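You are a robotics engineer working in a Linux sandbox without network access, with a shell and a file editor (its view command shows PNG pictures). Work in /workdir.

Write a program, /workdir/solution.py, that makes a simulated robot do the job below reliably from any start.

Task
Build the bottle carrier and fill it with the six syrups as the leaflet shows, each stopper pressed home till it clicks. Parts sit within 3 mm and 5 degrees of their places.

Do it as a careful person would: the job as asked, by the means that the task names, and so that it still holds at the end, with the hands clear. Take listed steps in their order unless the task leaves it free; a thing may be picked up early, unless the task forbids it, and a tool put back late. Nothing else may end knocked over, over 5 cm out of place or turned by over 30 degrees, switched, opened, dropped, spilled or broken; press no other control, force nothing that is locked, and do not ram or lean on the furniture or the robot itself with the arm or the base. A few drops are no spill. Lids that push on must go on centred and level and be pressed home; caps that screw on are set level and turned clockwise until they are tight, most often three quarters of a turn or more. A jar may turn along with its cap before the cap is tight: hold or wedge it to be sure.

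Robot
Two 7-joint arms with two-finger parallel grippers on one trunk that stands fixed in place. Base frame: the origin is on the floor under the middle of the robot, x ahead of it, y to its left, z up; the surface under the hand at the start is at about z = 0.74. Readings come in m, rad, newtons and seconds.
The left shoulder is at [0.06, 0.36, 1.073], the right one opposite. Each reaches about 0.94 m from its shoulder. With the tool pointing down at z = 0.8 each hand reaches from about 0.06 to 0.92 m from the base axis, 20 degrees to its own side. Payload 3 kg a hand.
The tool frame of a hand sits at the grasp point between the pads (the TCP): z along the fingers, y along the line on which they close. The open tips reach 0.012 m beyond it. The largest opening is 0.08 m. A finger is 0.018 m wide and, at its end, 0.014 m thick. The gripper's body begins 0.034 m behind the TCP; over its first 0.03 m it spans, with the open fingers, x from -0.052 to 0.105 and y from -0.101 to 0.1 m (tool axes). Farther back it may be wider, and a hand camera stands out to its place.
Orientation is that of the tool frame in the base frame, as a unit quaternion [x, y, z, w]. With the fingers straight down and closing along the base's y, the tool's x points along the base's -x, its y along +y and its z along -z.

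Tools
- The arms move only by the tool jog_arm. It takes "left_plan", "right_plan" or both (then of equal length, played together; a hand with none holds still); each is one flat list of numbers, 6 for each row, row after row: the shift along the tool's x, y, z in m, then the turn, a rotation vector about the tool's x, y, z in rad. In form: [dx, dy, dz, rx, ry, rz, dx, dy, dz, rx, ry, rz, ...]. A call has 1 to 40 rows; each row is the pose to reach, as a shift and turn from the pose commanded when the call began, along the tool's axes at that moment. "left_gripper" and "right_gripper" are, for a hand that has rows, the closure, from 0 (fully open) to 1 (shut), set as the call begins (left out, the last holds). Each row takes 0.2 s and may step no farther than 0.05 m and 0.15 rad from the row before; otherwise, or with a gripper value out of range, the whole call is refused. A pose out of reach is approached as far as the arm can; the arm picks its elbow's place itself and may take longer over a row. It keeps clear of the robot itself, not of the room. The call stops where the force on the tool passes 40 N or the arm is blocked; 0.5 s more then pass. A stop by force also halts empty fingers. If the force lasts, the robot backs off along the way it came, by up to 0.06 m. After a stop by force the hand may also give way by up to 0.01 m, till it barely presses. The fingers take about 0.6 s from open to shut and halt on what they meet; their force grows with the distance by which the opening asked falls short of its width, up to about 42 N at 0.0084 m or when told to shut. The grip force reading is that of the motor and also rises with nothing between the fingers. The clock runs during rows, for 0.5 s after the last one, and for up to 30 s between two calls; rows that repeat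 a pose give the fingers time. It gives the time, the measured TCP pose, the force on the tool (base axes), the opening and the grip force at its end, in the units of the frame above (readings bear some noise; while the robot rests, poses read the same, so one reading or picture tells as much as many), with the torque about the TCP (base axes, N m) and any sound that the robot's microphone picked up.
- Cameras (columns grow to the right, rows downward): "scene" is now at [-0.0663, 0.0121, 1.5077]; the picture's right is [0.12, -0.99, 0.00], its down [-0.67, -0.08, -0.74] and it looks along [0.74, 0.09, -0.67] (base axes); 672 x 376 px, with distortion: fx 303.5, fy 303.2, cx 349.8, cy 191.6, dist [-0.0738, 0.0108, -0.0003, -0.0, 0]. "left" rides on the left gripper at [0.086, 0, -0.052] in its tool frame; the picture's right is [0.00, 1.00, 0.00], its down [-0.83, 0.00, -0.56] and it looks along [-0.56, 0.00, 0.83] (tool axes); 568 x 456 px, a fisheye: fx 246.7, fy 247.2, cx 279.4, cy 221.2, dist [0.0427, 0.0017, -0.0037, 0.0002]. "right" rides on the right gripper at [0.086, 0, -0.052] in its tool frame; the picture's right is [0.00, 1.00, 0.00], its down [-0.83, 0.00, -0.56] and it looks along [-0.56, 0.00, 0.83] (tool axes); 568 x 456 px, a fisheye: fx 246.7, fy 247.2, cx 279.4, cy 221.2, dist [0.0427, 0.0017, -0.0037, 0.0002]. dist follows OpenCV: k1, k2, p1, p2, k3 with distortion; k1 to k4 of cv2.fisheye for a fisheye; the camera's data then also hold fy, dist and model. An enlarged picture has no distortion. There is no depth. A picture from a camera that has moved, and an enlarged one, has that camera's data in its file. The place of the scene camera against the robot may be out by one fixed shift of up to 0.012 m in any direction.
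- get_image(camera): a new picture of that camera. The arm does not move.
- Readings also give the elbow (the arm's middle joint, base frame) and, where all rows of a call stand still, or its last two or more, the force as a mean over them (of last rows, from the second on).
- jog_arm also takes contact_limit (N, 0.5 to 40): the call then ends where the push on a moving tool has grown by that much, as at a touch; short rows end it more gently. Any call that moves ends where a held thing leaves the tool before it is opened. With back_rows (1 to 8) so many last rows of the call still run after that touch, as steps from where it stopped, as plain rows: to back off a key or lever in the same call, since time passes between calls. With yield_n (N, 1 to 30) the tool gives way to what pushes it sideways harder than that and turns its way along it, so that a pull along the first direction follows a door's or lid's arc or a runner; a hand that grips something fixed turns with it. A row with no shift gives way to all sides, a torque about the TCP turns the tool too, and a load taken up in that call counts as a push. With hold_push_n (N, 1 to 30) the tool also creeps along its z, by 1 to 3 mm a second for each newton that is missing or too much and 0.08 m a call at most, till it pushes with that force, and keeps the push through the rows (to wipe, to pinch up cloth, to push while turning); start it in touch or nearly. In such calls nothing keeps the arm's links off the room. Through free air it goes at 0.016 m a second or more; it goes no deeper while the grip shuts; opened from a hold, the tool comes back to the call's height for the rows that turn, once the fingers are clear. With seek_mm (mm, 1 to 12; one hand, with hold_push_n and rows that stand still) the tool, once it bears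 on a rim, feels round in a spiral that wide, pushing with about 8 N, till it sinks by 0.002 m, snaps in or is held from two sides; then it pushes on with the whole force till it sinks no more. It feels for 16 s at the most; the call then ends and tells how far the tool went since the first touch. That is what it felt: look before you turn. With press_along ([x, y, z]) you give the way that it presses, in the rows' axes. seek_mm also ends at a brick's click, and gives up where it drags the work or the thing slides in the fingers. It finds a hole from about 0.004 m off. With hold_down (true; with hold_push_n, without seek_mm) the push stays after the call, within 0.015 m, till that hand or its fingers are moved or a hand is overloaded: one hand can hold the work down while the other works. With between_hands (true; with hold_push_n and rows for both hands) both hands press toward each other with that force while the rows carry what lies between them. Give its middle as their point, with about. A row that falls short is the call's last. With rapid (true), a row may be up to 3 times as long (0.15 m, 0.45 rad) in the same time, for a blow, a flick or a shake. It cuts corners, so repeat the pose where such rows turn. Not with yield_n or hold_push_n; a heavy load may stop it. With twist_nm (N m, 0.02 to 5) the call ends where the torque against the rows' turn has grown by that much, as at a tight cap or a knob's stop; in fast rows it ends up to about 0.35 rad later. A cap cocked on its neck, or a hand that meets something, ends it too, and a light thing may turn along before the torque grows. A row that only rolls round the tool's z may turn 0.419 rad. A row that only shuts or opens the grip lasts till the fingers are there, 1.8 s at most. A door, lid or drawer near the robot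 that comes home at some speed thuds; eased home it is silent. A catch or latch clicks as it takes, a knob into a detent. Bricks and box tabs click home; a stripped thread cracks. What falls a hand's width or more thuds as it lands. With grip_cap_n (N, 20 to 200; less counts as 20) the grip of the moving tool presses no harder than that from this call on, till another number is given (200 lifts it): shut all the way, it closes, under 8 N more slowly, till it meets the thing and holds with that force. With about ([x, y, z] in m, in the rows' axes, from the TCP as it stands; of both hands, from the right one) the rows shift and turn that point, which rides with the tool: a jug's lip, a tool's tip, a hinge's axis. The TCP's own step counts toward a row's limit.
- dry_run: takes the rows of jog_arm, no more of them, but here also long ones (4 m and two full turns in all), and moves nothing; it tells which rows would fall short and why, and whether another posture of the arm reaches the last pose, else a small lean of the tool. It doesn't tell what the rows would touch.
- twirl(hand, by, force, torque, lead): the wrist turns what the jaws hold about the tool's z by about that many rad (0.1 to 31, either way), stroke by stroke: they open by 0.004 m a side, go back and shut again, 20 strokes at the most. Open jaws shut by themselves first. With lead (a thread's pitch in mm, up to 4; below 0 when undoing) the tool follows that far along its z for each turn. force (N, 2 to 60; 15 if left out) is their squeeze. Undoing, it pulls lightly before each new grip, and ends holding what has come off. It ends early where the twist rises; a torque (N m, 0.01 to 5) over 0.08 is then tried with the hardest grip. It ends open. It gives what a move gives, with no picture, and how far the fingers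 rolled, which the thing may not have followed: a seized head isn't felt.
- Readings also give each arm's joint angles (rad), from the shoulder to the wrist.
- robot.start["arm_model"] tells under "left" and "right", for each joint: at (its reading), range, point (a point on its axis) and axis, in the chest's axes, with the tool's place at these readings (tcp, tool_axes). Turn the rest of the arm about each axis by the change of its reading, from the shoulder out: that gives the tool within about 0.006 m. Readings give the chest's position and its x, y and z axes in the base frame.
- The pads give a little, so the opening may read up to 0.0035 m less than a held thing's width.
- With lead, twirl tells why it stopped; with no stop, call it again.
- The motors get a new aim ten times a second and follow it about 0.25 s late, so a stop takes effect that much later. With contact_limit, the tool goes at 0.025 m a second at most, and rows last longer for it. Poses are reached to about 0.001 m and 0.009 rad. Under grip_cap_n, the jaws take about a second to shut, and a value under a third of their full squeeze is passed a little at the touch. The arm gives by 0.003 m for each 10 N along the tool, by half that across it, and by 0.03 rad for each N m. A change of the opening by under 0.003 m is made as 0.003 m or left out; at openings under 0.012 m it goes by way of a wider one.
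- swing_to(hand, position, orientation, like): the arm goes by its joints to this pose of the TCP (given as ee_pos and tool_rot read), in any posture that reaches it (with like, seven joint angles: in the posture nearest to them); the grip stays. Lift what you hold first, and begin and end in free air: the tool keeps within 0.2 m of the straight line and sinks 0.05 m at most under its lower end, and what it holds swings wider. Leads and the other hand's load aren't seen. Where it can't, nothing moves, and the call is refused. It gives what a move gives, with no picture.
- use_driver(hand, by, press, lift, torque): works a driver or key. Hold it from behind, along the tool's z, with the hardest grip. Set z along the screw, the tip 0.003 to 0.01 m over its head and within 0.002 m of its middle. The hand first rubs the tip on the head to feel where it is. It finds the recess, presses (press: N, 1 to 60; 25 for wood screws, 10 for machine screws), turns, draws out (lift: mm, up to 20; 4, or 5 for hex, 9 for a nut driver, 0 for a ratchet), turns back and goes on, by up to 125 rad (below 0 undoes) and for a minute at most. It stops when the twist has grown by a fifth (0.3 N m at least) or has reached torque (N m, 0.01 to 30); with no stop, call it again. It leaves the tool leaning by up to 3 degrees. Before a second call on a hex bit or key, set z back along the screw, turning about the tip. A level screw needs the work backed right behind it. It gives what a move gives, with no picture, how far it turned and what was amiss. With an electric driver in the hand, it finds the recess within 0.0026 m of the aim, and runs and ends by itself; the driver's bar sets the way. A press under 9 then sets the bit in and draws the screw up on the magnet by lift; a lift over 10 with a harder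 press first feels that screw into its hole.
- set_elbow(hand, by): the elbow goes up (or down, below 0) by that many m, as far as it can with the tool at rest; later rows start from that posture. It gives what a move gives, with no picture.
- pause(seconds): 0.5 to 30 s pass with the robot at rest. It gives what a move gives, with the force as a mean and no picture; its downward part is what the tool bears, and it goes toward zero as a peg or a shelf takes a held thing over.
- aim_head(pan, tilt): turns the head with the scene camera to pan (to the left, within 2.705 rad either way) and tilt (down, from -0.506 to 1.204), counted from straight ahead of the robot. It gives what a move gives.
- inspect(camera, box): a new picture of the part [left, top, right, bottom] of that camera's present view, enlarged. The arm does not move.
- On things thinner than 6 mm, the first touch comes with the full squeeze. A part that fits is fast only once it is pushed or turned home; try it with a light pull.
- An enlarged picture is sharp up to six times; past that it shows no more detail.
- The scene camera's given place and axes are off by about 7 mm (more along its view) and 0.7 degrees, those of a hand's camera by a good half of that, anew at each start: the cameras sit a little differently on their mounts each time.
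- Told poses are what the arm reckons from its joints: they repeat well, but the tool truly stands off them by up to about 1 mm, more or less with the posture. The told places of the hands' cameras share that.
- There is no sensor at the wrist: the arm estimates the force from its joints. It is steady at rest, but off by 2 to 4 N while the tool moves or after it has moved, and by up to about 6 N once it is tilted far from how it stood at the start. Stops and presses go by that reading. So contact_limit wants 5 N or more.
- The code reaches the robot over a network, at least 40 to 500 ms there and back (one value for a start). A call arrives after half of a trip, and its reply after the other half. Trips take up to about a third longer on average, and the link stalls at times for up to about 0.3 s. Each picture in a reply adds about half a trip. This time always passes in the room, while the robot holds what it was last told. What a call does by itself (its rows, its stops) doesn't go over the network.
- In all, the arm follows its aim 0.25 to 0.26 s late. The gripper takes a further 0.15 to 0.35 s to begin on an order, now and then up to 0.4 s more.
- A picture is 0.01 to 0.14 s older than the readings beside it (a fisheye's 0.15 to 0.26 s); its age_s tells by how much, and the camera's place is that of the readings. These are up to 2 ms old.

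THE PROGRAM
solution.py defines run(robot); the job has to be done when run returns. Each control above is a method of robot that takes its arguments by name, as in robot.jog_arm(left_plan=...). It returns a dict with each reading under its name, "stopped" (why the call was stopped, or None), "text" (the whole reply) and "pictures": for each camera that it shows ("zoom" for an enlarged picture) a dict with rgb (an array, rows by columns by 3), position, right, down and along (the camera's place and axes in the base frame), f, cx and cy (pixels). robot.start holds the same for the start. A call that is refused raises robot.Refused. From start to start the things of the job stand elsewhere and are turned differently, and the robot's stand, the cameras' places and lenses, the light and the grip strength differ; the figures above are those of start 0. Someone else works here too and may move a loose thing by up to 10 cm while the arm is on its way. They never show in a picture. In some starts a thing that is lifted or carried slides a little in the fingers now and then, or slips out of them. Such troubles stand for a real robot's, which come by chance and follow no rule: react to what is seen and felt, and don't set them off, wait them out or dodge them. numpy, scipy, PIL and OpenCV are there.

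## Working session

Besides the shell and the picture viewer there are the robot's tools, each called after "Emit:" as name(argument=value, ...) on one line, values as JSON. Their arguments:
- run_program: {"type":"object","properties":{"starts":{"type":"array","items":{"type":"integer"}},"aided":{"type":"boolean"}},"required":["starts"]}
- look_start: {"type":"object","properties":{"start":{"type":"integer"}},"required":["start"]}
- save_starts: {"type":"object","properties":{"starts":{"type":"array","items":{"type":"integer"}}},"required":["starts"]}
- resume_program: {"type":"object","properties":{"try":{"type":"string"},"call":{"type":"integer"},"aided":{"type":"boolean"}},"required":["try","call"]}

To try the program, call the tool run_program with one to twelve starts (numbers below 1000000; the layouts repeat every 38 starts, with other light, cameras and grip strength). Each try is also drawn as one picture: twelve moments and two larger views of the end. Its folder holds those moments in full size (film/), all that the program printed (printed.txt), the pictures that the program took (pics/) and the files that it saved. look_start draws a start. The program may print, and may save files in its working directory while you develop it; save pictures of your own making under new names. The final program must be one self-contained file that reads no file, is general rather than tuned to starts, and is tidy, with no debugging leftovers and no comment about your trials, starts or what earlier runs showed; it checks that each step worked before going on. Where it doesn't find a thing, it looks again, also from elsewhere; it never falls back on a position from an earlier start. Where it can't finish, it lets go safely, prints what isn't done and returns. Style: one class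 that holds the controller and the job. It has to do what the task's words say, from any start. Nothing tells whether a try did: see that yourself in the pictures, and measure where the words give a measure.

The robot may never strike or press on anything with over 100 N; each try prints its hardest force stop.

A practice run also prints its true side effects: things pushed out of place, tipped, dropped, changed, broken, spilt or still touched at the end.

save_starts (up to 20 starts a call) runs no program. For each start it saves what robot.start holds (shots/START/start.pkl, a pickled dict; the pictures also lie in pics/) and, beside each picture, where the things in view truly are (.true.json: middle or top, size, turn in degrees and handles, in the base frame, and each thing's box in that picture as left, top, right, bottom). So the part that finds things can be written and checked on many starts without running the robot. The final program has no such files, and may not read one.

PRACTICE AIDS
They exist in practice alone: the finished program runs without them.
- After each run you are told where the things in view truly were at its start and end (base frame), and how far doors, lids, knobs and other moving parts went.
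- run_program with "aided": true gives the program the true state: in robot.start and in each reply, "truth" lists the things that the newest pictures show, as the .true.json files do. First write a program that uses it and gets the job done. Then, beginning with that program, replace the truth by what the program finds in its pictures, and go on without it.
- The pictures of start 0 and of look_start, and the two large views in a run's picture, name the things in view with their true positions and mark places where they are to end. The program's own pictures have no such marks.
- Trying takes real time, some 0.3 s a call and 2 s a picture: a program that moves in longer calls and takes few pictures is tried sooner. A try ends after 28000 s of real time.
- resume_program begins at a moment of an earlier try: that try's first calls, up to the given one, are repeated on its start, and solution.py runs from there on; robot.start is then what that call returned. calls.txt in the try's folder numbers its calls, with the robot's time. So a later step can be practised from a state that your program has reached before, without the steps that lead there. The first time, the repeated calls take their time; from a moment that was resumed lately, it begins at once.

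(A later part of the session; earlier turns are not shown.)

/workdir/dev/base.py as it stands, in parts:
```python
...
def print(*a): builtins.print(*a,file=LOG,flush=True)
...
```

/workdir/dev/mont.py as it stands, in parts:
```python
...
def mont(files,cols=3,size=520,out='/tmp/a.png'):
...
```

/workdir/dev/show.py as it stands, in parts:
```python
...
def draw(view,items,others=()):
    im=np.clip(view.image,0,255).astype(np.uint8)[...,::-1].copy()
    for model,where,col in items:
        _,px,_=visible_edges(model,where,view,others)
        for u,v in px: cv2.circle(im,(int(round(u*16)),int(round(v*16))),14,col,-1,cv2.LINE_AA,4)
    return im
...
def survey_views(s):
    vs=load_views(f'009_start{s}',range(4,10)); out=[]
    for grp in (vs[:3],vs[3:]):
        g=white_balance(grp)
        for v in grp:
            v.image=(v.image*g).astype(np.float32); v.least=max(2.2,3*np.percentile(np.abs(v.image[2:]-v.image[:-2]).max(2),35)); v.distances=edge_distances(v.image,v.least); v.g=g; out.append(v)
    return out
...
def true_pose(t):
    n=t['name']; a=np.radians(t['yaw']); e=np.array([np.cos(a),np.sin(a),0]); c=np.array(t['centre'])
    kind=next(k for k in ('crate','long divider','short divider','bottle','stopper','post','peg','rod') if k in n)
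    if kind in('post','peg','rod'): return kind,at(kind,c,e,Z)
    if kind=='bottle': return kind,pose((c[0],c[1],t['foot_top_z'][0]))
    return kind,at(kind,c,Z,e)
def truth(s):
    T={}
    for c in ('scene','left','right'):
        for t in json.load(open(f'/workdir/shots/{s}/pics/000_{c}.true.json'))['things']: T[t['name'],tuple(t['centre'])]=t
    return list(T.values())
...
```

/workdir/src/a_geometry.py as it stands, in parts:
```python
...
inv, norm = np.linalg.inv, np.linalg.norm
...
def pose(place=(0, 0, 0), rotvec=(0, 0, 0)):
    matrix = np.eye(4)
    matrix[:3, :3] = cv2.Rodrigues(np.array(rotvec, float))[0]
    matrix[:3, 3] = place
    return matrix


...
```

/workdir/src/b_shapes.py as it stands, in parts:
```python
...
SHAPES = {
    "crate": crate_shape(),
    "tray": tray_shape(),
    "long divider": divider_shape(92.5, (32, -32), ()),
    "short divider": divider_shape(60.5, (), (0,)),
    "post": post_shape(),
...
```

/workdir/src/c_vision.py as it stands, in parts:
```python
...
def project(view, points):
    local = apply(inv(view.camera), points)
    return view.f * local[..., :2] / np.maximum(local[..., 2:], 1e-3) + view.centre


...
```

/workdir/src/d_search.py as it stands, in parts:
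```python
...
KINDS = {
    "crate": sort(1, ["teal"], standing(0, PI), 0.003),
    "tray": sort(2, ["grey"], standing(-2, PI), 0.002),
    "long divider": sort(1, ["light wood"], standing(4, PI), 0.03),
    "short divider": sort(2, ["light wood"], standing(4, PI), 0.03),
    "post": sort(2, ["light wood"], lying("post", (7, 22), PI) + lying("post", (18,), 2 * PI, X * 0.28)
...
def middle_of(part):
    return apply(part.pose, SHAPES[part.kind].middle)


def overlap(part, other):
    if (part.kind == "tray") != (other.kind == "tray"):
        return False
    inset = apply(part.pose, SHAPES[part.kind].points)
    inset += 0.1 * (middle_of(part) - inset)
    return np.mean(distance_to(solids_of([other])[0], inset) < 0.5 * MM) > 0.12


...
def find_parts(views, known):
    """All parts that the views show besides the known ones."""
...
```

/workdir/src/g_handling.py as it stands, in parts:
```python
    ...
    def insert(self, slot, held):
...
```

```bash
cd /workdir && cat src/e_grasps.py src/f_robot.py
```

```text
# ------------------------------------------------------------------------------------ grasps
# A grasp is the tool's pose in the frame of the part. The fingers close along the part's y; they
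# point along its x at a slope of 0 degrees, and along the way in at 90 degrees.

SLACK = 10 * MM
ROD_LEFT = 0.012


def grasp(x, z, slope, width, cost=0.0, facing=1, y=0.0):
    angle = np.radians(slope)
    tool = axes(np.multiply((x, y, z), MM), (np.cos(angle), 0, -np.sin(angle)),
                facing * np.array([np.sin(angle), 0, np.cos(angle)]))
    return Record(pose=tool, width=width * MM, cost=cost, slope=angle)


def tip_depth(lean):
    """How far the lowest corner of a leaning finger lies under the TCP, in mm."""
    return 12 * np.cos(np.radians(lean)) + 9 * abs(np.sin(np.radians(lean)))


def from_above(xs, tip, width, leans, y=0.0):
    """Grasps of a standing part that bring the finger tips down to the height tip."""
    return [grasp(x, tip + tip_depth(lean), 90 - lean, width, abs(lean) / 40 + abs(abs(x) - abs(xs[0])) / 50, facing, y)
            for x in xs for lean in leans for facing in ((1, -1) if lean < 15 else (1,))]


def from_beside(zs, tips, width, slopes, facings=(1,)):
    """Grasps of a lying part whose finger tips reach past its axis by tips, the first preferred."""
    return [grasp(tip - tip_depth(slope), z, slope, width,
                  abs(z - zs[0]) / 60 + abs(slope - slopes[0]) / 40 + (tips[0] - tip) / 12, facing)
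            for z in zs for tip in tips for slope in slopes for facing in facings]


def fitting(grasps, spins, depth, play, push, passes=(), seat=None):
    return Record(grasps=grasps, turns=[turn(Z, 2 * PI * i / spins) for i in range(spins)], depth=depth * MM,
                  play=play * MM, push=push, passes=passes, seat=seat)


# For each kind: the grasps with which it can be fitted, its symmetry, how deep it goes in and how
# well it must be aimed (mm), the push that it may take (N), the grasps with which it can be handed
# over, and the cradle that it may lie in.
FITTINGS = {
    "crate": fitting(from_above((0,), 34, 8, (0, 12, 22), 65) + from_above((0,), 34, 8, (0, 12, 22), -65), 2, 0, 0, 0),
    "long divider": fitting(from_above((0,), 46, 6, (12, 22)), 2, 52, 0.35, 9),
    "short divider": fitting(from_above((-26, 26), 47, 6, (12, 22)), 2, 72, 0.35, 9),
    "bottle": fitting(from_above((0,), 134, 26, (0, 10, 18)), 16, 72, 0.8, 7),
    "stopper": fitting(from_above((0,), 15.5, 28, (0, 12, 20, 28)), 16, 15, 0.4, 30),
    "post": fitting(from_beside((205, 195), (10, 5.2), 50, (20, 14)), 2, 52, 0.3, 9,
                    from_beside((120, 140, 100, 160, 80, 60), (5.2,), 50, (0, -12, 12, -24), (1, -1))),
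    "peg": fitting(from_beside((41,), (14, 8, 4.2), 18, (27, 23)), 24, 20, 0.4, 12,
                   from_beside((8,), (14, 8), 8, (0,), (1, -1)), block((5, 17), (-14, 14), (21, 47))),
    "rod": fitting(from_beside((238,), (14, 7), 16, (16,)), 24, 235, 0.5, 7, (),
                   union(block((0, 20), (-14, 14), (29, 41)), block((0, 20), (-14, 14), (209, 221)))),
}


def variants(kind, where):
    """The poses in which a part of this kind looks the same as at where."""
    if SHAPES[kind].profile is not None:
        where = axes(where[:3, 3], where[:3, 2], X if abs(where[2, 2]) > 0.7 else -Z)
    ends = [where, where @ end_for_end(kind)][:1 + (kind == "rod")]
    return [end @ spin for end in ends for spin in FITTINGS[kind].turns]


def arm_cost(hand, tool):
    """Grows as the arm nears the end of its reach or of its wrist's range, and as the tool leans."""
    if stretch(hand, tool) > 0.697 or tool[2, 2] > 0.2:
        return np.inf
    twist = abs(tool_coords(hand, tool)[5] - middle_twist(hand, tool))
    return (np.inf if twist > 2.7 else (twist / 2.7) ** 4 / 2 + 1.5 * abs(tool[2, 1])
            + max(0.0, stretch(hand, tool) - 0.64) ** 2 / 0.05 ** 2)


def room_cost(tool, width, obstacles):
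    """Grows as the open hand comes near an obstacle."""
    fingers = clearance(obstacles, apply(tool, finger_points(width + SLACK)), 0.004)
    if fingers < 0.3 * MM:
        return np.inf
    body = clearance(obstacles, apply(tool, HAND_POINTS), 0.015)
    return np.inf if body < 0.003 else 0.5 * (1 - fingers / 0.004) + (1 - body / 0.015)


def best_stance(hand, poses, held, obstacles, bound=np.inf):
    """Cost and part's pose of the best way to hold a part at one of poses, if under the bound."""
    best = bound, None
    for cost, i in sorted((arm_cost(hand, where @ held.pose), i) for i, where in enumerate(poses)):
        if cost >= best[0]:
            break
        cost += room_cost(poses[i] @ held.pose, held.width, obstacles)
        best = (cost, poses[i]) if cost < best[0] else best
    return best if best[1] is not None else (np.inf, None)


def facing_pose(giver, given, taken, place):
    """Pose of an upright part between two facing hands, with the giver's TCP at place."""
    tilt = (taken.slope - given.slope) / 2
    where = axes((0, 0, 0), Z, -SIDE[giver] * Y) @ turn(Y, tilt)
    return pose(place - apply(where, given.pose[:3, 3])) @ where


# --------------------------------------------------------------------------------- the robot

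def leaflet():
    """The places of all parts in the order of the leaflet, in the frame of the crate (x to the left)."""
    def slot(kind, hand, place, turned=(0, 0, 0), colour=None, on=None):
        return Record(kind=kind, hand=hand, place=pose(np.multiply(place, MM), turned),
                      colour=colour or KINDS[kind].colours[0], on=on, part=None)

    dividers = [slot("long divider", "right", (0, 0, 8))]
    dividers += [slot("short divider", "right", (x, 0, 8), Z * PI / 2) for x in (32, -32)]
    bottles = [slot("bottle", "left", (x, y, 8), colour=syrup)
               for x, syrup in zip((-64.2, 0, 64.2), SYRUPS) for y in (-32, 32)]
    stoppers = [slot("stopper", "left", (0, 0, 150), on=bottle) for bottle in bottles]
    posts = [slot("post", hand, (103.8 * SIDE[hand], 0, 8)) for hand in HANDS]
    pegs = [slot("peg", hand, (98 * SIDE[hand], 0, 38), Y * SIDE[hand] * PI / 2) for hand in HANDS]
    return dividers + bottles + stoppers + posts + pegs + [slot("rod", "right", (125, 0, 226), -Y * PI / 2)]


class Mishap(Exception):
    """A step did not go as planned and may be tried again."""


class Builder:
    """Drives the robot through the job and keeps track of where every part is."""

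    def __init__(self, robot):
        self.robot = robot
        self.readings = dict(robot.start)
        self.aims = {hand: self.tool(hand) for hand in HANDS}
        self.mounts = {hand: CAMERA_MOUNT for hand in HANDS}
        self.gains = {hand: np.ones(3) for hand in HANDS}
        self.loads = {hand: None for hand in HANDS}
        self.parts, self.crate, self.slots = [], None, leaflet()

    # ---------------------------------------------------------------------------- moving

    def tool(self, hand):
        turned = Rotation.from_quat(self.readings[hand + "_tool_rot"])
        return pose(self.readings[hand + "_ee_pos"], turned.as_rotvec())

    def gap(self, hand):
        return self.readings[hand + "_finger_gap"]

    def force(self, hand):
        return np.array(self.readings[hand + "_force"])

    def rows(self, hand, path):
        steps = [inv(self.aims[hand]) @ tool for tool in path]
        return [float(value) for step in steps for value in (*step[:3, 3], *rotvec_of(step))]

    def jog(self, hand, path, gap=None, **options):
        """Plays a list of tool poses and returns why that was stopped, or None."""
        if gap is not None:
            options[hand + "_gripper"] = float(np.clip(1 - gap / OPENING, 0, 1))
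        while path:
            turns = [norm(rotvec_of(inv(self.aims[hand]) @ tool)) for tool in path[:40]]
            count = next((i for i, angle in enumerate(turns) if angle > 2.6), len(turns))
            self.readings.update(self.robot.jog_arm(**{hand + "_plan": self.rows(hand, path[:count])}, **options))
            stopped, aim, tool = self.readings["stopped"], path[count - 1], self.tool(hand)
            error = inv(aim) @ tool
            astray = stopped or norm(error[:3, 3]) > 4 * MM or norm(rotvec_of(error)) > 0.03
            self.aims[hand] = tool if astray else aim @ pose(0.3 * error[:3, 3], 0.15 * rotvec_of(error))
            if self.loads[hand]:
                self.loads[hand].pose = tool @ inv(self.loads[hand].grasp)
            if stopped:
                return stopped
            path = path[count:]
            if astray and path:
                path = path_between(hand, tool, path[0], 0.04) + path[1:]
        return None

    def move(self, hand, *goals, step=0.04, rests=1, **options):
        """Goes through the goals in straight lines and rests at the last."""
        path = []
        for start, end in zip((self.aims[hand], *goals), goals):
            path += path_between(hand, start, end, step)
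        return self.jog(hand, path + path[-1:] * rests, **options)

    def grip(self, hand, gap):
        self.jog(hand, [self.aims[hand]] * 5, gap=gap)

    def hand_solids(self, hand):
        return placed(union(finger_solids(self.gap(hand)), HAND_BODY), self.tool(hand))

    def obstacles(self, *ignored):
        """The solids of the table and of all parts that are not in a hand."""
        skipped = [id(part) for part in (*ignored, *self.loads.values())]
        return union(TABLE_TOP, *(placed(SHAPES[part.kind].solids, part.pose)
                                  for part in self.parts if id(part) not in skipped))

    def travel(self, hand, goal, margin=0.02, gap=None, **options):
        """Goes to goal as low as it can while hand and load keep clear of everything."""
        start, load = self.aims[hand], self.loads[hand]
        obstacles = union(self.obstacles(), placed(TABLE_TOP, shift(z=0.02)))
        points = [HAND_POINTS[::2], finger_points(max(self.gap(hand), gap or 0))[::3]]
        points = np.vstack(points + ([apply(inv(load.grasp), SHAPES[load.kind].points)] if load else []))
        for height in np.arange(min(start[2, 3], goal[2, 3]), 1.25, 0.015):
            above = raised(start, height), raised(goal, height)
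            sweep = [above[0]] + path_between(hand, *above, 0.025, 0.15)
            if all(clearance(obstacles, apply(tool, points)) > margin for tool in sweep):
                break
        corners = [corner for corner, end in zip(above, (start, goal)) if corner[2, 3] > end[2, 3]]
        stopped = self.move(hand, *corners, goal, gap=gap, **options)
        if not stopped and norm(self.tool(hand)[:3, 3] - goal[:3, 3]) > 1.5 * MM:
            stopped = self.move(hand, goal)
        if stopped or norm(self.tool(hand)[:3, 3] - goal[:3, 3]) > 5 * MM:
            raise Mishap(f"the {hand} hand did not arrive: {stopped or 'out of reach'}")

    def park(self, hand):
        resting = tool_pose((0.45, 0.5 * SIDE[hand], 1.1, 0, 0, 0))
        if norm(self.tool(hand)[:3, 3] - resting[:3, 3]) > 0.02:
            self.travel(hand, resting, 0.04, rests=0)

    # --------------------------------------------------------------------------- looking

    def look(self, hand, points, margin=10):
        """A view of the given points through the camera of that hand."""
        camera = self.tool(hand) @ self.mounts[hand]
        box = fisheye_box(self.robot.start["pictures"][hand], camera, points, margin)
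        picture = self.robot.inspect(camera=hand, box=box)["pictures"]["zoom"]
        return make_view(picture, camera, union(*map(self.hand_solids, HANDS)), self.gains[hand])

    def calibrate(self, hand):
        """Finds how the camera sits on the hand from where it sees the fingers."""
        tool, gap = self.tool(hand), self.gap(hand)
        finger = box_corners((-0.013, gap / 2 - 0.005, -0.028), (0.013, gap / 2 + 0.025, 0.016))
        views = [self.look(hand, apply(tool, finger * (1, side, 1)), 6) for side in (1, -1)]
        for view in views:
            view.hands = TABLE_TOP
        seen, share = fit(finger_shape(gap), tool, views, [0.004] * 3 + [0.007] * 3, views[0].camera)
        if share > 0.8:
            self.mounts[hand] = inv(seen) @ views[0].camera
        return share > 0.8

    def overviews(self, hand, again):
        """Views of this hand's half of the table from high above; again, from other places."""
        views, places = [], {"right": (0.04, -0.18, -0.4), "left": (0.15, 0.35, 0.55)}[hand]
        for y in np.array(places) + again * 0.07 * SIDE[hand]:
            self.travel(hand, tool_pose((0.67 - 0.07 * again, y, 1.1, 0, -0.28, PI)), 0.04, gap=OPENING)
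            views.append(self.look(hand, box_corners((0.54, y - 0.26, TABLE), (0.98, y + 0.26, TABLE)), 0))
        gains = white_balance(views)
        self.gains[hand] = self.gains[hand] * gains
        for view in views:
            view.image, view.least = view.image * gains.astype(np.float32), view.least * gains.mean()
        return views

    def survey(self):
        """Finds the crate and every part that is neither fitted nor held."""
        fixed = [slot.part for slot in self.slots if slot.part] + [load for load in self.loads.values() if load]
        known = [part for part in self.parts if part.kind == "tray"]
        known += fixed + ([self.crate] if any(slot.part for slot in self.slots) else [])
        views = []
        for again in (0, 1):
            for hand in HANDS:
                if not self.loads[hand]:
                    self.park(OTHER[hand])
                    views += self.overviews(hand, again)
            self.parts = known + find_parts(views, known)
            if len(self.parts) == sum(about.count for about in KINDS.values()):
                break
        self.crate = next((part for part in self.parts if part.kind == "crate"), None)

    def others(self, *parts):
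        """The solids of all parts but these that may hide something."""
        return solids_of(part for part in self.parts if part.kind != "tray" and not any(part is own for own in parts))

    def look_at(self, hand, part):
        return self.look(hand, apply(part.pose, SHAPES[part.kind].corners), 14)

    def sight(self, part, views, play=3 * MM):
        """Measures a part anew that is not in a hand, and tells whether it is still there."""
        seen = measure(part.kind, part.pose, views, self.others(part), play)
        if seen.score < 0.4 or seen.colour != part.colour:
            return False
        motion = seen.pose @ inv(part.pose)
        for carried in [part] + [slot.part for slot in self.slots if slot.part and part is self.crate]:
            carried.pose = motion @ carried.pose
        return True

    def sight_load(self, hand, views, play=2 * MM):
        """Measures how the part lies in the fingers, where it can slide and swing about their axis."""
        part, tool = self.loads[hand], self.tool(hand)
        spread = (play, 0.3 * MM, play, 0.006, 15 * play, 0.006)
        where, share = fit(SHAPES[part.kind], tool @ inv(part.grasp), views, spread, tool, self.others(part))
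        if share > 0.4:
            part.pose, part.grasp = where, inv(where) @ tool
        return share > 0.4
```

```bash
cd /workdir && cat src/g_handling.py src/h_job.py; cat dev/dbg.py dev/plan.py dev/show.py dev/lib.py
```

```text
    # -------------------------------------------------------------------------- grasping

    def plan_pick(self, hand, part, grasps, goal=None):
        """The best of the grasps for taking the part and, if given, for setting it at the goal."""
        seat = FITTINGS[part.kind].seat
        starts, around = variants(part.kind, part.pose), self.obstacles()
        if seat and middle_of(part)[2] > TABLE + 0.017:
            around = union(around, placed(seat, starts[0]))
        best = Record(cost=np.inf)
        for held in sorted(grasps, key=lambda held: held.cost):
            cost, start = best_stance(hand, starts, held, around, best.cost - held.cost)
            more, end = (0, None) if goal is None or start is None else self.plan_goal(hand, part, held, goal)
            if held.cost + cost + more < best.cost:
                best = Record(cost=held.cost + cost + more, hand=hand, part=part, held=held, start=start, end=end)
        return best

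    def plan_goal(self, hand, part, held, goal):
        around = union(self.obstacles(part), placed(SHAPES[part.kind].solids, goal))
        ends = [end for end in variants(part.kind, goal) if end[:3, 2] @ goal[:3, 2] > 0]
        if part.kind == "rod":
            around, ends = self.obstacles(part), [end @ shift(z=ROD_LEFT) for end in ends]
        return best_stance(hand, ends, held, around)

    def close_on(self, hand, part, held, **options):
        """Moves the open fingers round the part, shuts them, and checks that they hold it."""
        before = self.aims[hand]
        failed = self.move(hand, part.pose @ held.pose, step=0.004, contact_limit=8)
        if not failed:
            self.grip(hand, 0)
            failed = not -4 * MM < self.gap(hand) - held.width < 2 * MM
        if failed:
            self.grip(hand, held.width + SLACK)
            self.move(hand, before)
            raise Mishap(f"the {part.kind} was not where the fingers went for it")
        self.loads[hand], part.grasp, part.width = part, held.pose, self.gap(hand)

    def pick(self, plan):
        hand, part, held = plan.hand, plan.part, plan.held
        part.pose = plan.start
        self.park(OTHER[hand])
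        self.travel(hand, shift(z=0.05) @ part.pose @ held.pose, gap=held.width + 2 * SLACK)
        if not self.sight(part, [self.look_at(hand, part)]):
            raise Mishap(f"the {part.kind} is not where it was")
        self.move(hand, shift(z=0.03) @ part.pose @ held.pose, gap=held.width + SLACK, rests=0)
        self.close_on(hand, part, held)
        self.move(hand, shift(z=0.02) @ self.aims[hand], step=0.005, rests=0)
        self.check_load(hand)

    def check_load(self, hand):
        part = self.loads[hand]
        if abs(self.gap(hand) - part.width) > 2.5 * MM:
            self.loads[hand] = None
            raise Mishap(f"the {part.kind} slipped out of the fingers")

    def release(self, hand, back=0.035):
        part, self.loads[hand] = self.loads[hand], None
        self.grip(hand, part.width + SLACK)
        self.move(hand, self.aims[hand] @ shift(z=-back), step=0.012)

    def hand_over(self, giver, given, taken):
        """Passes the load to the other hand, over the table and as low as there is room."""
        taker, part, obstacles = OTHER[giver], self.loads[giver], self.obstacles()
        for height in np.arange(0.96, 1.2, 0.02):
            where = facing_pose(giver, given, taken, (self.crate.pose[0, 3] - 0.01, self.crate.pose[1, 3] - 0.22, height))
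            tools = where @ given.pose, where @ turn(Z, PI) @ taken.pose
            points = [apply(tool @ shift(z=z), HAND_POINTS) for tool in tools for z in (0, -0.06)]
            if clearance(obstacles, np.vstack([*points, apply(where, SHAPES[part.kind].points)])) > 0.03:
                break
        self.travel(giver, where @ part.grasp, 0.03)
        self.check_load(giver)
        self.sight_load(giver, [self.look_at(giver, part)])
        self.travel(taker, shift(y=0.06 * SIDE[taker]) @ part.pose @ turn(Z, PI) @ taken.pose, 0.03, gap=taken.width + 2 * SLACK)
        where, share = fit(SHAPES[part.kind], part.pose, [self.look_at(taker, part)],
                           [2 * MM] * 3 + [0.02] * 3, self.tool(giver), self.others(part))
        part.pose = (where if share > 0.4 else part.pose) @ turn(Z, PI)
        self.move(taker, shift(y=0.025 * SIDE[taker]) @ part.pose @ taken.pose, rests=0)
        self.close_on(taker, part, taken)
        self.loads[giver] = None
        self.grip(giver, given.width + 2 * SLACK)
        self.move(giver, self.aims[giver] @ shift(z=-0.06), step=0.015, rests=0)
        self.check_load(taker)

    def fetch(self, slot):
        """Brings a part for the slot into the slot's hand, held so that it can be fitted."""
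        fitting, hand, goal = FITTINGS[slot.kind], slot.hand, self.goal(slot)
        fitted = [id(other.part) for other in self.slots]
        plans = []
        for part in self.parts:
            if (part.kind, part.colour) == (slot.kind, slot.colour) and id(part) not in fitted:
                plans.append(self.plan_pick(hand, part, fitting.grasps, goal))
                for passes, first in ((1, OTHER[hand]), (2, hand)):
                    plans.append(self.plan_pick(first, part, fitting.passes))
                    plans[-1].cost, plans[-1].passes = plans[-1].cost + 3 * passes, passes
        plan = min(plans, key=lambda plan: plan.cost, default=Record(cost=np.inf))
        if plan.cost == np.inf:
            raise Mishap(f"no {slot.kind} can be reached")
        self.pick(plan)
        held = plan.held
        if plan.end is None:
            last = min(fitting.grasps, key=lambda last: last.cost + self.plan_goal(hand, plan.part, last, goal)[0])
            if plan.passes == 2:
                between = next(other for other in fitting.passes if abs(other.pose[2, 3] - held.pose[2, 3]) > 0.03)
                self.hand_over(hand, held, between)
                held = between
            self.hand_over(OTHER[hand], held, last)
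            self.park(OTHER[hand])
            held = last
        return held

    # --------------------------------------------------------------------------- fitting

    def goal(self, slot):
        if slot.on:
            return axes(apply(slot.on.part.pose, slot.place[:3, 3]), Z, X)
        if slot.kind == "rod":
            far, near = (apply(other.part.pose, (0, 0, 0.218)) for other in self.slots if other.kind == "post")
            way = unit(far - near)
            return axes((far + near) / 2 + 0.125 * way, -way, -Z)
        return self.crate.pose @ slot.place

    def bases(self, slot):
        """The parts that take the one of this slot."""
        if slot.kind == "rod":
            return [other.part for other in self.slots if other.kind == "post"]
        return [slot.on.part if slot.on else self.crate]

    def line_up(self, slot, held, height):
        """Holds the load that far before its place and corrects it by sight."""
        hand, part, fitting = slot.hand, self.loads[slot.hand], FITTINGS[slot.kind]
        model = SHAPES[slot.kind]
        for _ in range(5):
            self.check_load(hand)
            mouth = model.corners * (1, 1, 0)
            near = np.vstack([apply(part.pose, mouth), apply(self.goal(slot) @ shift(z=fitting.depth), mouth * 1.3)])
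            wide = np.vstack([apply(other.pose, SHAPES[other.kind].corners) for other in [part, *self.bases(slot)]])
            views = [self.look(hand, near, 20), self.look(hand, wide)]
            if not self.sight_load(hand, views):
                raise Mishap(f"the {slot.kind} can't be seen in the fingers")
            if not all([self.sight(base, views, 1.5 * MM) for base in self.bases(slot)]):
                raise Mishap(f"the place of the {slot.kind} is not where it was")
            wanted = self.matching(slot, part.pose) @ shift(z=height)
            error = inv(part.pose) @ wanted
            if norm(rotvec_of(error)) < 0.008:
                error[:3, :3] = np.eye(3)
            worst = norm((apply(error, mouth) - mouth)[:, :2], axis=1).max()
            self.move(hand, part.pose @ error @ inv(part.pose) @ self.aims[hand], step=0.01)
            if worst < fitting.play and abs(error[2, 3]) < 4 * MM:
                return

    def matching(self, slot, where):
        """The goal of the slot, turned about its axis to lie nearest to where."""
        goal = self.goal(slot)
        if SHAPES[slot.kind].profile is not None:
            return axes(goal[:3, 3], goal[:3, 2], where[:3, 0])
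        return max(variants(slot.kind, goal), key=lambda variant: variant[:3, 0] @ where[:3, 0])

    def height_in(self, slot, part):
        """How far the part still has to go in."""
        return (inv(self.goal(slot)) @ part.pose)[2, 3]

    def push_in(self, slot, start, end, step, limit):
        """Moves the load along its way in by start - end; tells whether it got through unstopped."""
        way = -self.goal(slot)[:3, 2] * (start - end)
        return not self.move(slot.hand, pose(way) @ self.aims[slot.hand], step=step, rests=0, contact_limit=limit)

    def insert(self, slot, held):
        hand, part, fitting = slot.hand, self.loads[slot.hand], FITTINGS[slot.kind]
        end = self.plan_goal(hand, part, held, self.goal(slot))[1]
        if end is None:
            raise Mishap(f"the place of the {slot.kind} is out of reach")
        end = self.matching(slot, end)
        self.travel(hand, end @ shift(z=fitting.depth + 0.02) @ part.grasp, 0.015, step=0.03)
        self.line_up(slot, held, fitting.depth + 3 * MM)
        last = ROD_LEFT if slot.kind == "rod" else 0.0
        marks = [self.height_in(slot, part), fitting.depth - 5 * MM, last + 4 * MM, last - 1.5 * MM]
        for start, end, step in zip(marks, marks[1:], (1 * MM, 3 * MM, 1 * MM)):
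            if not self.push_in(slot, start, end, step, min(fitting.push, 9)):
                break
        if slot.kind == "stopper":
            self.push_in(slot, 0.014, 0, 0.7 * MM, 28)
        log('height', self.height_in(slot, part))
        self.move(hand, pose(self.goal(slot)[:3, 2] * max(0, self.force(hand) @ self.goal(slot)[:3, 2]) * 0.0003) @ self.aims[hand])
        self.release(hand)
        slot.part = part
        log('seen', self.sight(part, [self.look_at(hand, part)]), fmt(inv(self.matching(slot, part.pose)) @ part.pose))

    # --------------------------------------------------------------------------- the job

    def place_crate(self):
        """Sets the crate across the front of the gap between the trays, where both arms reach it."""
        trays = [middle_of(part) for part in self.parts if part.kind == "tray"]
        x, y, _ = np.mean(trays, axis=0)
        goal = pose((x - 0.095, y, TABLE), Z * PI / 2)
        plan = min((self.plan_pick(hand, self.crate, FITTINGS["crate"].grasps, goal) for hand in HANDS), key=lambda plan: plan.cost)
        self.pick(plan)
        hand, crate = plan.hand, self.crate
        first, last = (tool_coords(hand, where @ crate.grasp)[5] for where in (crate.pose, plan.end))
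        start = crate.pose
        self.move(hand, *[pose((1 - k) * start[:3, 3] + k * (plan.end[:3, 3] + Z * 0.02)) @ turn(Z, heading_of(start) + k * (last - first)) @ crate.grasp
                          for k in np.linspace(0.1, 1, 10)], step=0.01)
        self.check_load(hand)
        self.move(hand, plan.end @ crate.grasp, step=0.002, contact_limit=8)
        self.release(hand, 0.06)
        self.sight(crate, [self.look_at(hand, crate)])
        if crate.pose[1, 0] < 0:
            crate.pose = crate.pose @ turn(Z, PI)

    def prepare(self):
        for hand in HANDS:
            self.calibrate(hand)
            self.move(hand, raised(self.aims[hand], 1.08), rests=0)
        self.survey()

    def build(self):
        self.prepare()
        self.place_crate()
        for slot in self.slots:
            self.insert(slot, self.fetch(slot))
        for hand in HANDS:
            self.park(hand)


def run(robot):
    Builder(robot).build()


# ---- development layer
import pickle, time, json, builtins, traceback, copy
np.set_printoptions(precision=4, suppress=True, linewidth=200)
LOGF = open('log.txt', 'w')
def log(*a):
    builtins.print(*a, file=LOGF, flush=True)
def fmt(T): return f"{(T[:3,3]*1000).round(1)}{(rotvec_of(T)*1000).round(0)}".replace('  ', ' ')
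SPY = Record(n=0, truth=None, clock=0, views=[], fits=[], states={})
class Spy:
    def __init__(s, robot): s.r = robot; s.start = robot.start; SPY.truth = robot.start.get('truth')
    def __getattr__(s, name):
        f = getattr(s.r, name)
        if name == 'Refused': return f
        def g(**k):
            r = f(**k); SPY.n += 1; SPY.truth = r.get('truth', SPY.truth); SPY.clock = r.get('clock', SPY.clock)
            if name == 'jog_arm':
                for h in HANDS:
                    if h + '_plan' in k:
                        o = {a.replace('contact_limit', 'cl').replace(h + '_gripper', 'g'): round(b, 2) if isinstance(b, float) else b for a, b in k.items() if 'plan' not in a}
                        known = ('clock', 'left', 'right', 'chest', 'head', 'truth')
                        extra = [l for l in r['text'].split('\n') if l and not l.startswith(known)]
                        log(f"#{SPY.n} t{SPY.clock} {h[0]} n{len(k[h+'_plan'])//6} {r[h+'_ee_pos']} F{r[h+'_force']} g{r[h+'_finger_gap']*1000:.1f}/{r[h+'_finger_force']}".replace(', ', ' '), o or '', *extra)
            return r
        return g
_make_view, _fit = make_view, fit
def make_view(picture, camera, hands, gains=1.0):
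    v = _make_view(picture, camera, hands, gains); v.n = len(SPY.views)
    SPY.views.append(dict(picture={k: picture[k] for k in ('f', 'cx', 'cy')}, camera=camera, hands=hands, gains=gains, call=SPY.n))
    return v
def fit(model, guess, views, spread, pivot=None, others=(), search=True):
    where, share = _fit(model, guess, views, spread, pivot, others, search)
    who = [f.name for f in traceback.extract_stack()]
    if 'find_parts' not in who and 'calibrate' not in who:
        kind = next(k for k, m in SHAPES.items() if m is model)
        SPY.fits.append(dict(kind=kind, guess=guess, views=[v.n for v in views], spread=spread, pivot=pivot, others=union(*others) if others else None, where=where, share=share))
        P = pose(apply(guess, model.middle)) if pivot is None else pivot
        log(f"   fit{len(SPY.fits)-1} {kind} {'in hand ' if pivot is not None else ''}{share:.2f} d{fmt(inv(P) @ where @ inv(guess) @ P)}")
    return where, share
def traced(name):
    f = getattr(Builder, name)
    def g(self, *a, **k):
        if name in ('fetch', 'place_crate', 'fill'):
            SPY.states[SPY.n] = copy.deepcopy({k: v for k, v in vars(self).items() if k != 'robot'})
        d = [getattr(x, 'kind', x if isinstance(x, str) else '') for x in a]
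        if name == 'pick': p = a[0]; d = [p.hand, p.part.kind, f'cost {p.cost:.2f} slope {np.degrees(p.held.slope):.0f}', (p.held.pose[:3, 3] * 1000).round(1), tool_coords(p.hand, p.start @ p.held.pose).round(2), f'stretch {stretch(p.hand, p.start @ p.held.pose):.3f}']
        log('==', name, f'@{SPY.n}', *d)
        r = f(self, *a, **k)
        if name == 'survey': log('  ', *[f"{p.kind[:5]}{(middle_of(p)*1000).round().astype(int)}{p.score:.2f}" for p in self.parts])
        return r
    setattr(Builder, name, g)
for _n in ('survey', 'place_crate', 'fetch', 'pick', 'hand_over', 'insert', 'fill', 'recover', 'press', 'review'):
    if hasattr(Builder, _n): traced(_n)
def finish(b):
    for p in b.parts:
        if p.kind != 'tray' and b.crate is not None: log('end', p.kind, fmt(inv(b.crate.pose) @ p.pose))
    pickle.dump(dict(views=SPY.views, fits=SPY.fits, states=SPY.states), open('views.pkl', 'wb'))
def run(robot):
    b = Builder(Spy(robot))
    try: job(b)
    except Exception: log(traceback.format_exc()); builtins.print(traceback.format_exc()[-400:])
    finish(b)
def job(b): b.build()
# offline check of the planner on surveyed layouts
from show import *
import lib,os
class Fake: start={**{h+'_ee_pos':[.5,0,1.1] for h in HANDS},**{h+'_tool_rot':[0,1,0,0] for h in HANDS},**{h+'_finger_gap':.08 for h in HANDS}}
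for s in map(int,sys.argv[1:]):
    f=f'/workdir/dev/parts{s}.pkl'
    if not os.path.exists(f): pickle.dump(find_parts(survey_views(s),[]),open(f,'wb'))
    b=Builder(Fake); b.parts=pickle.load(open(f,'rb')); b.crate=b.parts[0]; t0=time.time()
    x,y,_=np.mean([middle_of(p) for p in b.parts if p.kind=='tray'],0); goal=pose((x-0.095,y,TABLE),Z*PI/2)
    out=[f"crate({x-0.095:.2f},{y:.2f}) "+'/'.join(f"{b.plan_pick(h,b.crate,FITTINGS['crate'].grasps,goal).cost:.1f}" for h in HANDS)]; b.crate.pose=goal
    def pick(p): b.last=p; b.n=0
    def ho(*a): b.n+=1
    b.pick=pick; b.hand_over=ho; b.park=lambda h:0
    for sl in b.slots:
        try:
            held=b.fetch(sl); p=b.last; c=b.plan_goal(sl.hand,p.part,held,b.goal(sl))[0]
            out.append(f"{sl.kind[:2]}{p.cost-3*b.n:.1f}/{np.degrees(p.held.slope):.0f}"+(f"x{b.n}:{c:.1f}" if b.n else '')); part=p.part
        except Mishap:
            out.append(sl.kind[:2]+'XXX'); part=next(p for p in b.parts if p.kind==sl.kind and p.colour==sl.colour and not any(p is o.part for o in b.slots))
        part.pose=b.goal(sl); sl.part=part
    print(s,*out,f'{time.time()-t0:.0f}s')
from lib import *
def draw(view,items,others=()):
    im=np.clip(view.image,0,255).astype(np.uint8)[...,::-1].copy()
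    for model,where,col in items:
        _,px,_=visible_edges(model,where,view,others)
        for u,v in px: cv2.circle(im,(int(round(u*16)),int(round(v*16))),14,col,-1,cv2.LINE_AA,4)
    return im
NONE=block((0,0),(0,0),(-90,-90))
def fmt(T): return f"{(T[:3,3]*1000).round(2)} {(rotvec_of(T)*1000).round(1)}"
def zoom_files(run): return sorted(glob.glob(f'/workdir/runs/{run}/pics/*_zoom.png'),key=lambda f:int(f.split('/')[-1].split('_')[0]))
def load_views(run,sel=None):
    d=pickle.load(open(f'/workdir/runs/{run}/views.pkl','rb')); out=[]; F=zoom_files(run)
    for i,(v,f) in enumerate(zip(d['views'],F)):
        if sel is None or i in sel: out.append(make_view(dict(v['picture'],rgb=cv2.imread(f)[...,::-1]),v['camera'],v['hands']))
    return out
def survey_views(s):
    vs=load_views(f'009_start{s}',range(4,10)); out=[]
    for grp in (vs[:3],vs[3:]):
        g=white_balance(grp)
        for v in grp:
            v.image=(v.image*g).astype(np.float32); v.least=max(2.2,3*np.percentile(np.abs(v.image[2:]-v.image[:-2]).max(2),35)); v.distances=edge_distances(v.image,v.least); v.g=g; out.append(v)
    return out
def at(kind,c,z,x): return axes(c,z,x)@pose(-SHAPES[kind].middle)
def true_pose(t):
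    n=t['name']; a=np.radians(t['yaw']); e=np.array([np.cos(a),np.sin(a),0]); c=np.array(t['centre'])
    kind=next(k for k in ('crate','long divider','short divider','bottle','stopper','post','peg','rod') if k in n)
    if kind in('post','peg','rod'): return kind,at(kind,c,e,Z)
    if kind=='bottle': return kind,pose((c[0],c[1],t['foot_top_z'][0]))
    return kind,at(kind,c,Z,e)
def truth(s):
    T={}
    for c in ('scene','left','right'):
        for t in json.load(open(f'/workdir/shots/{s}/pics/000_{c}.true.json'))['things']: T[t['name'],tuple(t['centre'])]=t
    return list(T.values())
def bgr(v): return np.clip(v.image,0,255).astype(np.uint8)[...,::-1].copy()
import glob,pickle,json,sys,time
sys.path.insert(0,'/workdir/dev')
exec(compile(''.join(open(f).read() for f in sorted(glob.glob('/workdir/src/[a-z]_*.py'))),'/workdir/solution.py','exec'),globals())
from mont import mont
np.set_printoptions(precision=4,suppress=True,linewidth=170)
```

```bash
cd /workdir && ls runs runs/009_start0 runs/009_start0/pics start0/pics pics; cat dev/det.py dev/mont.py; python3 - <<'E'
import sys; sys.path.insert(0,'dev')
from show import *
for p in pickle.load(open('dev/parts0.pkl','rb')): print(p.kind,p.colour,(middle_of(p)*1000).round(),round(p.score,2))
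for t in truth(0): print(t['name'],t['centre'],t['yaw'])
E
```

```text
pics:

runs:
002_start0
003_start0
003_start1
003_start2
003_start6
004_start1
005_start1
006_start1
006_start16
007_start1
008_start1
009_start0
009_start10
009_start15
009_start19
009_start2
009_start3
009_start6
009_start8

runs/009_start0:
calls.txt
film
film.png
log.txt
pics
printed.txt
solution.py
views.pkl

runs/009_start0/pics:
000_left.json
000_left.png
000_right.json
000_right.png
000_scene.json
000_scene.png
001_zoom.json
001_zoom.png
002_zoom.json
002_zoom.png
003_zoom.json
003_zoom.png
004_zoom.json
004_zoom.png
011_zoom.json
011_zoom.png
013_zoom.json
013_zoom.png
016_zoom.json
016_zoom.png
023_zoom.json
023_zoom.png
025_zoom.json
025_zoom.png
028_zoom.json
028_zoom.png

start0/pics:
000_left.json
000_left.png
000_right.json
000_right.png
000_scene.json
000_scene.png
from show import *
ims=[]; R={}
for s in map(int,sys.argv[1:]):
    vs=survey_views(s); t0=time.time(); parts=find_parts(vs,[]); print('start',s,round(time.time()-t0,1),'s',len(parts),end='; ')
    TT=[(t,*true_pose(t)) for t in truth(s)]
    for kind in KINDS:
        mine=[p for p in parts if p.kind==kind]
        rej=[p for p in DEBUG[kind] if not any(p is q or overlap(p,q) for q in parts)]
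        err=[min([norm(middle_of(p)-t['centre']) for p in mine]+[9])*1000 for t,k,W in TT if k==kind]
        flip=[round(float(min(mine,key=lambda p:norm(middle_of(p)-t['centre'])).pose[:3,2]@W[:3,2])) for t,k,W in TT if k==kind and k in('post','peg') and mine]
        R.setdefault(kind,[]).append(f"{min([p.score for p in mine]+[1]):.2f}/{max([p.score for p in rej]+[0]):.2f}/{max(err+[0]):.1f}"+('' if all(f==1 for f in flip) else '!FLIP'))
    assert sorted(p.colour for p in parts if p.kind=='bottle')==sorted(SYRUPS*2)
    for v in (vs[1],vs[4]): ims.append(draw(v,[(SHAPES[p.kind],p.pose,(255,0,255)) for p in parts]))
print()
for k,v in R.items(): print(k[:8].ljust(8),*v)
mont(ims,4,480)
import cv2,numpy as np,glob,sys
def mont(files,cols=3,size=520,out='/tmp/a.png'):
    ims=[]
    for x in files:
        im=cv2.imread(x) if isinstance(x,str) else x
        s=size/max(im.shape[:2]); im=cv2.resize(im,None,fx=s,fy=s,interpolation=cv2.INTER_AREA if s<1 else cv2.INTER_CUBIC)
        c=np.zeros((size,size,3),np.uint8); c[:im.shape[0],:im.shape[1]]=im[:size,:size]
        if isinstance(x,str): cv2.putText(c,x.split('/')[-1][:-4],(3,14),0,0.5,(0,255,255),1)
        ims.append(c)
    while len(ims)%cols: ims.append(np.zeros_like(ims[0]))
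    cv2.imwrite(out,np.vstack([np.hstack(ims[i:i+cols]) for i in range(0,len(ims),cols)]))
if __name__=='__main__':
    mont(sys.argv[3:],int(sys.argv[1]),int(sys.argv[2]))
crate teal [799. 142. 770.] 0.77
tray grey [738. 455. 750.] 0.58
tray grey [ 739. -162.  750.] 0.47
long divider light wood [769. -80. 781.] 0.7
short divider light wood [817. -41. 780.] 0.72
short divider light wood [662. -42. 780.] 0.69
post light wood [ 770. -185.  761.] 0.81
post light wood [ 797. -291.  761.] 0.71
rod dark wood [ 770. -121.  764.] 0.68
bottle mint [800. 459. 828.] 0.72
bottle quince [709. 459. 828.] 0.67
bottle raspberry [800. 554. 828.] 0.67
bottle raspberry [619. 555. 828.] 0.67
bottle mint [619. 459. 828.] 0.66
bottle quince [710. 555. 828.] 0.6
stopper dark wood [764. 345. 758.] 0.75
stopper dark wood [715. 384. 759.] 0.74
stopper dark wood [615. 384. 758.] 0.73
stopper dark wood [864. 344. 758.] 0.72
stopper dark wood [814. 384. 759.] 0.72
stopper dark wood [664. 344. 758.] 0.72
peg dark wood [ 610. -169.  760.] 0.58
carrier crate [0.8, 0.142, 0.77] 68.0
handle post [0.77, -0.184, 0.762] 0.0
locking peg [0.61, -0.169, 0.761] -90.0
short divider [0.662, -0.041, 0.78] 0.0
handle post [0.797, -0.29, 0.762] 167.0
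locking peg [0.611, -0.254, 0.761] -90.0
short divider [0.818, -0.041, 0.78] 0.0
long divider [0.77, -0.081, 0.78] 0.0
handle rod [0.77, -0.122, 0.764] 0.0
raspberry syrup bottle [0.62, 0.555, 0.826] -90.0
raspberry syrup bottle [0.8, 0.555, 0.826] -90.0
quince syrup bottle [0.71, 0.555, 0.826] -90.0
quince syrup bottle [0.71, 0.46, 0.826] -90.0
mint syrup bottle [0.8, 0.46, 0.826] -90.0
mint syrup bottle [0.62, 0.46, 0.826] -90.0
cork stopper [0.615, 0.385, 0.758] -90.0
```

View /workdir/start0/pics/000_scene.png

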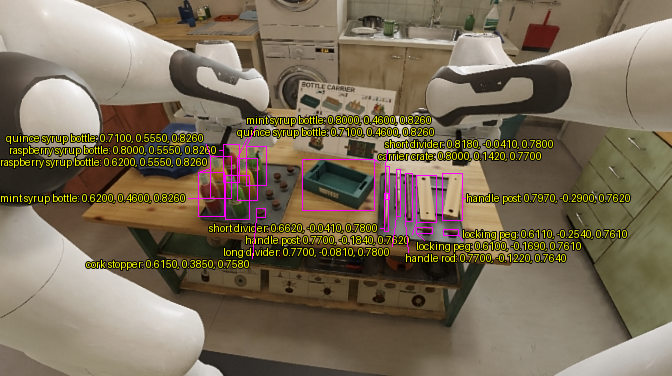

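```bash
cd /workdir && cat > dev/det.py <<'E'
from show import *
import lib
ims=[]; R={}; ALL=[]
_measure=lib.measure
def spy(*a,**k):
    p=_measure(*a,**k); p.raw=p.score; ALL.append(p); return p
lib.measure=spy
for s in map(int,sys.argv[1:]):
    ALL.clear()
    vs=survey_views(s); t0=time.time(); parts=find_parts(vs,[]); print('start',s,round(time.time()-t0,1),'s',len(parts),end='; ')
    pickle.dump(parts,open(f'/workdir/dev/parts{s}.pkl','wb'))
    TT=[(t,*true_pose(t)) for t in truth(s)]
    for kind in KINDS:
        mine=[p for p in parts if p.kind==kind]
        rej=[p for p in ALL if p.kind==kind and not any(p is q or overlap(p,q) for q in parts)]
        err=[min([norm(middle_of(p)-t['centre']) for p in mine]+[9])*1000 for t,k,W in TT if k==kind]
        flip=[round(float(min(mine,key=lambda p:norm(middle_of(p)-t['centre'])).pose[:3,2]@W[:3,2])) for t,k,W in TT if k==kind and k in('post','peg') and mine]
        R.setdefault(kind,[]).append(f"{min([p.score for p in mine]+[1]):.2f}/{max([p.score for p in rej]+[0]):.2f}/{max(err+[0]):.1f}"+('' if all(f==1 for f in flip) else '!FLIP'))
    if len(parts)<23:
        for p in ALL:
            if p.kind=='peg': print('\n   ',(middle_of(p)*1000).round(),round(p.score,2),round(p.raw,2),end='')
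    for v in (vs[1],vs[4]): ims.append(draw(v,[(SHAPES[p.kind],p.pose,(255,0,255)) for p in parts]))
print()
for k,v in R.items(): print(k[:8].ljust(8),*v)
mont(ims,4,480)
E
python3 dev/det.py 0 2 3 6 8 10 15 19
```

```text
start 0 14.6 s 22; 
    [ 610. -169.  760.] 0.58 0.79
    [875. 348. 761.] 0.0 0.0
    [ 873. -126.  757.] 0.36 0.34
    [ 874. -118.  757.] 0.24 0.15
    [665. 334. 763.] 0.0 0.0
    [766. 333. 755.] 0.3 0.24
    [861. 336. 764.] 0.0 0.0
    [ 623. -179.  752.] 0.42 0.51
    [ 601. -184.  750.] 0.45 0.6
    [ 610. -255.  760.] 0.37 0.39start 2 14.9 s 23; start 3 13.5 s 23; start 6 14.7 s 23; start 8 13.4 s 23; start 10 13.7 s 23; start 15 14.1 s 23; start 19 15.4 s 23; 
crate    0.77/0.00/1.3 0.79/0.00/1.3 0.79/0.00/0.6 0.71/0.11/1.3 0.80/0.00/0.3 0.80/0.00/1.7 0.80/0.00/0.9 0.80/0.00/1.2
tray     0.47/0.11/0.0 0.52/0.08/0.0 0.45/0.15/0.0 0.47/0.16/0.0 0.56/0.10/0.0 0.57/0.10/0.0 0.54/0.06/0.0 0.50/0.13/0.0
long div 0.70/0.36/1.7 0.65/0.37/2.2 0.66/0.34/1.6 0.63/0.41/1.7 0.67/0.36/1.8 0.72/0.42/0.9 0.67/0.41/0.8 0.67/0.35/1.4
short di 0.69/0.39/1.1 0.66/0.39/2.7 0.67/0.41/2.1 0.63/0.42/2.6 0.68/0.38/1.5 0.66/0.39/1.4 0.71/0.40/1.3 0.70/0.43/1.7
post     0.71/0.41/1.2 0.77/0.47/0.8 0.74/0.38/2.1 0.66/0.40/2.0 0.65/0.34/1.3 0.75/0.35/1.4 0.70/0.45/1.3 0.74/0.47/1.5
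rod      0.68/0.00/0.8 0.67/0.34/0.8 0.65/0.48/1.8 0.65/0.51/1.9 0.70/0.41/1.6 0.70/0.28/1.4 0.67/0.47/1.3 0.71/0.00/2.0
bottle   0.60/0.31/2.6 0.62/0.20/3.9 0.68/0.23/3.1 0.67/0.33/2.5 0.64/0.30/3.0 0.65/0.25/2.7 0.62/0.22/3.3 0.63/0.24/3.3
stopper  0.72/0.39/0.9 0.70/0.48/2.3 0.64/0.30/1.5 0.63/0.36/0.9 0.66/0.46/0.8 0.66/0.00/0.7 0.66/0.29/1.4 0.68/0.43/1.8
peg      0.58/0.37/84.7 0.57/0.00/1.0 0.53/0.37/3.3 0.53/0.00/3.0 0.48/0.00/1.5 0.54/0.00/1.9 0.60/0.36/1.4 0.52/0.43/2.1
```

```bash
cd /workdir && cat > dev/t.py <<'E'
from show import *
ims=[]
for s in (0,8,19):
    vs=survey_views(s)[:3]; parts=pickle.load(open(f'/workdir/dev/parts{s}.pkl','rb'))
    c=np.mean([t['centre'] for t in truth(s) if 'peg' in t['name']],0)
    for v in vs[1:]:
        u=project(v,c[None])[0].astype(int); im=draw(v,[(SHAPES[p.kind],p.pose,(255,0,255)) for p in parts if p.kind=='peg'][:0])
        print(im.shape,u,v.f)
        ims.append(im[max(0,u[1]-90):u[1]+90,max(0,u[0]-130):u[0]+130])
mont(ims,3,480)
E
python3 dev/t.py
```

```text
(568, 568, 3) [309 438] 309.6
(568, 568, 3) [152 439] 307.3
(568, 568, 3) [364 438] 319.0
(568, 568, 3) [206 439] 318.2
(568, 568, 3) [336 437] 304.6
(568, 568, 3) [177 437] 306.9
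```

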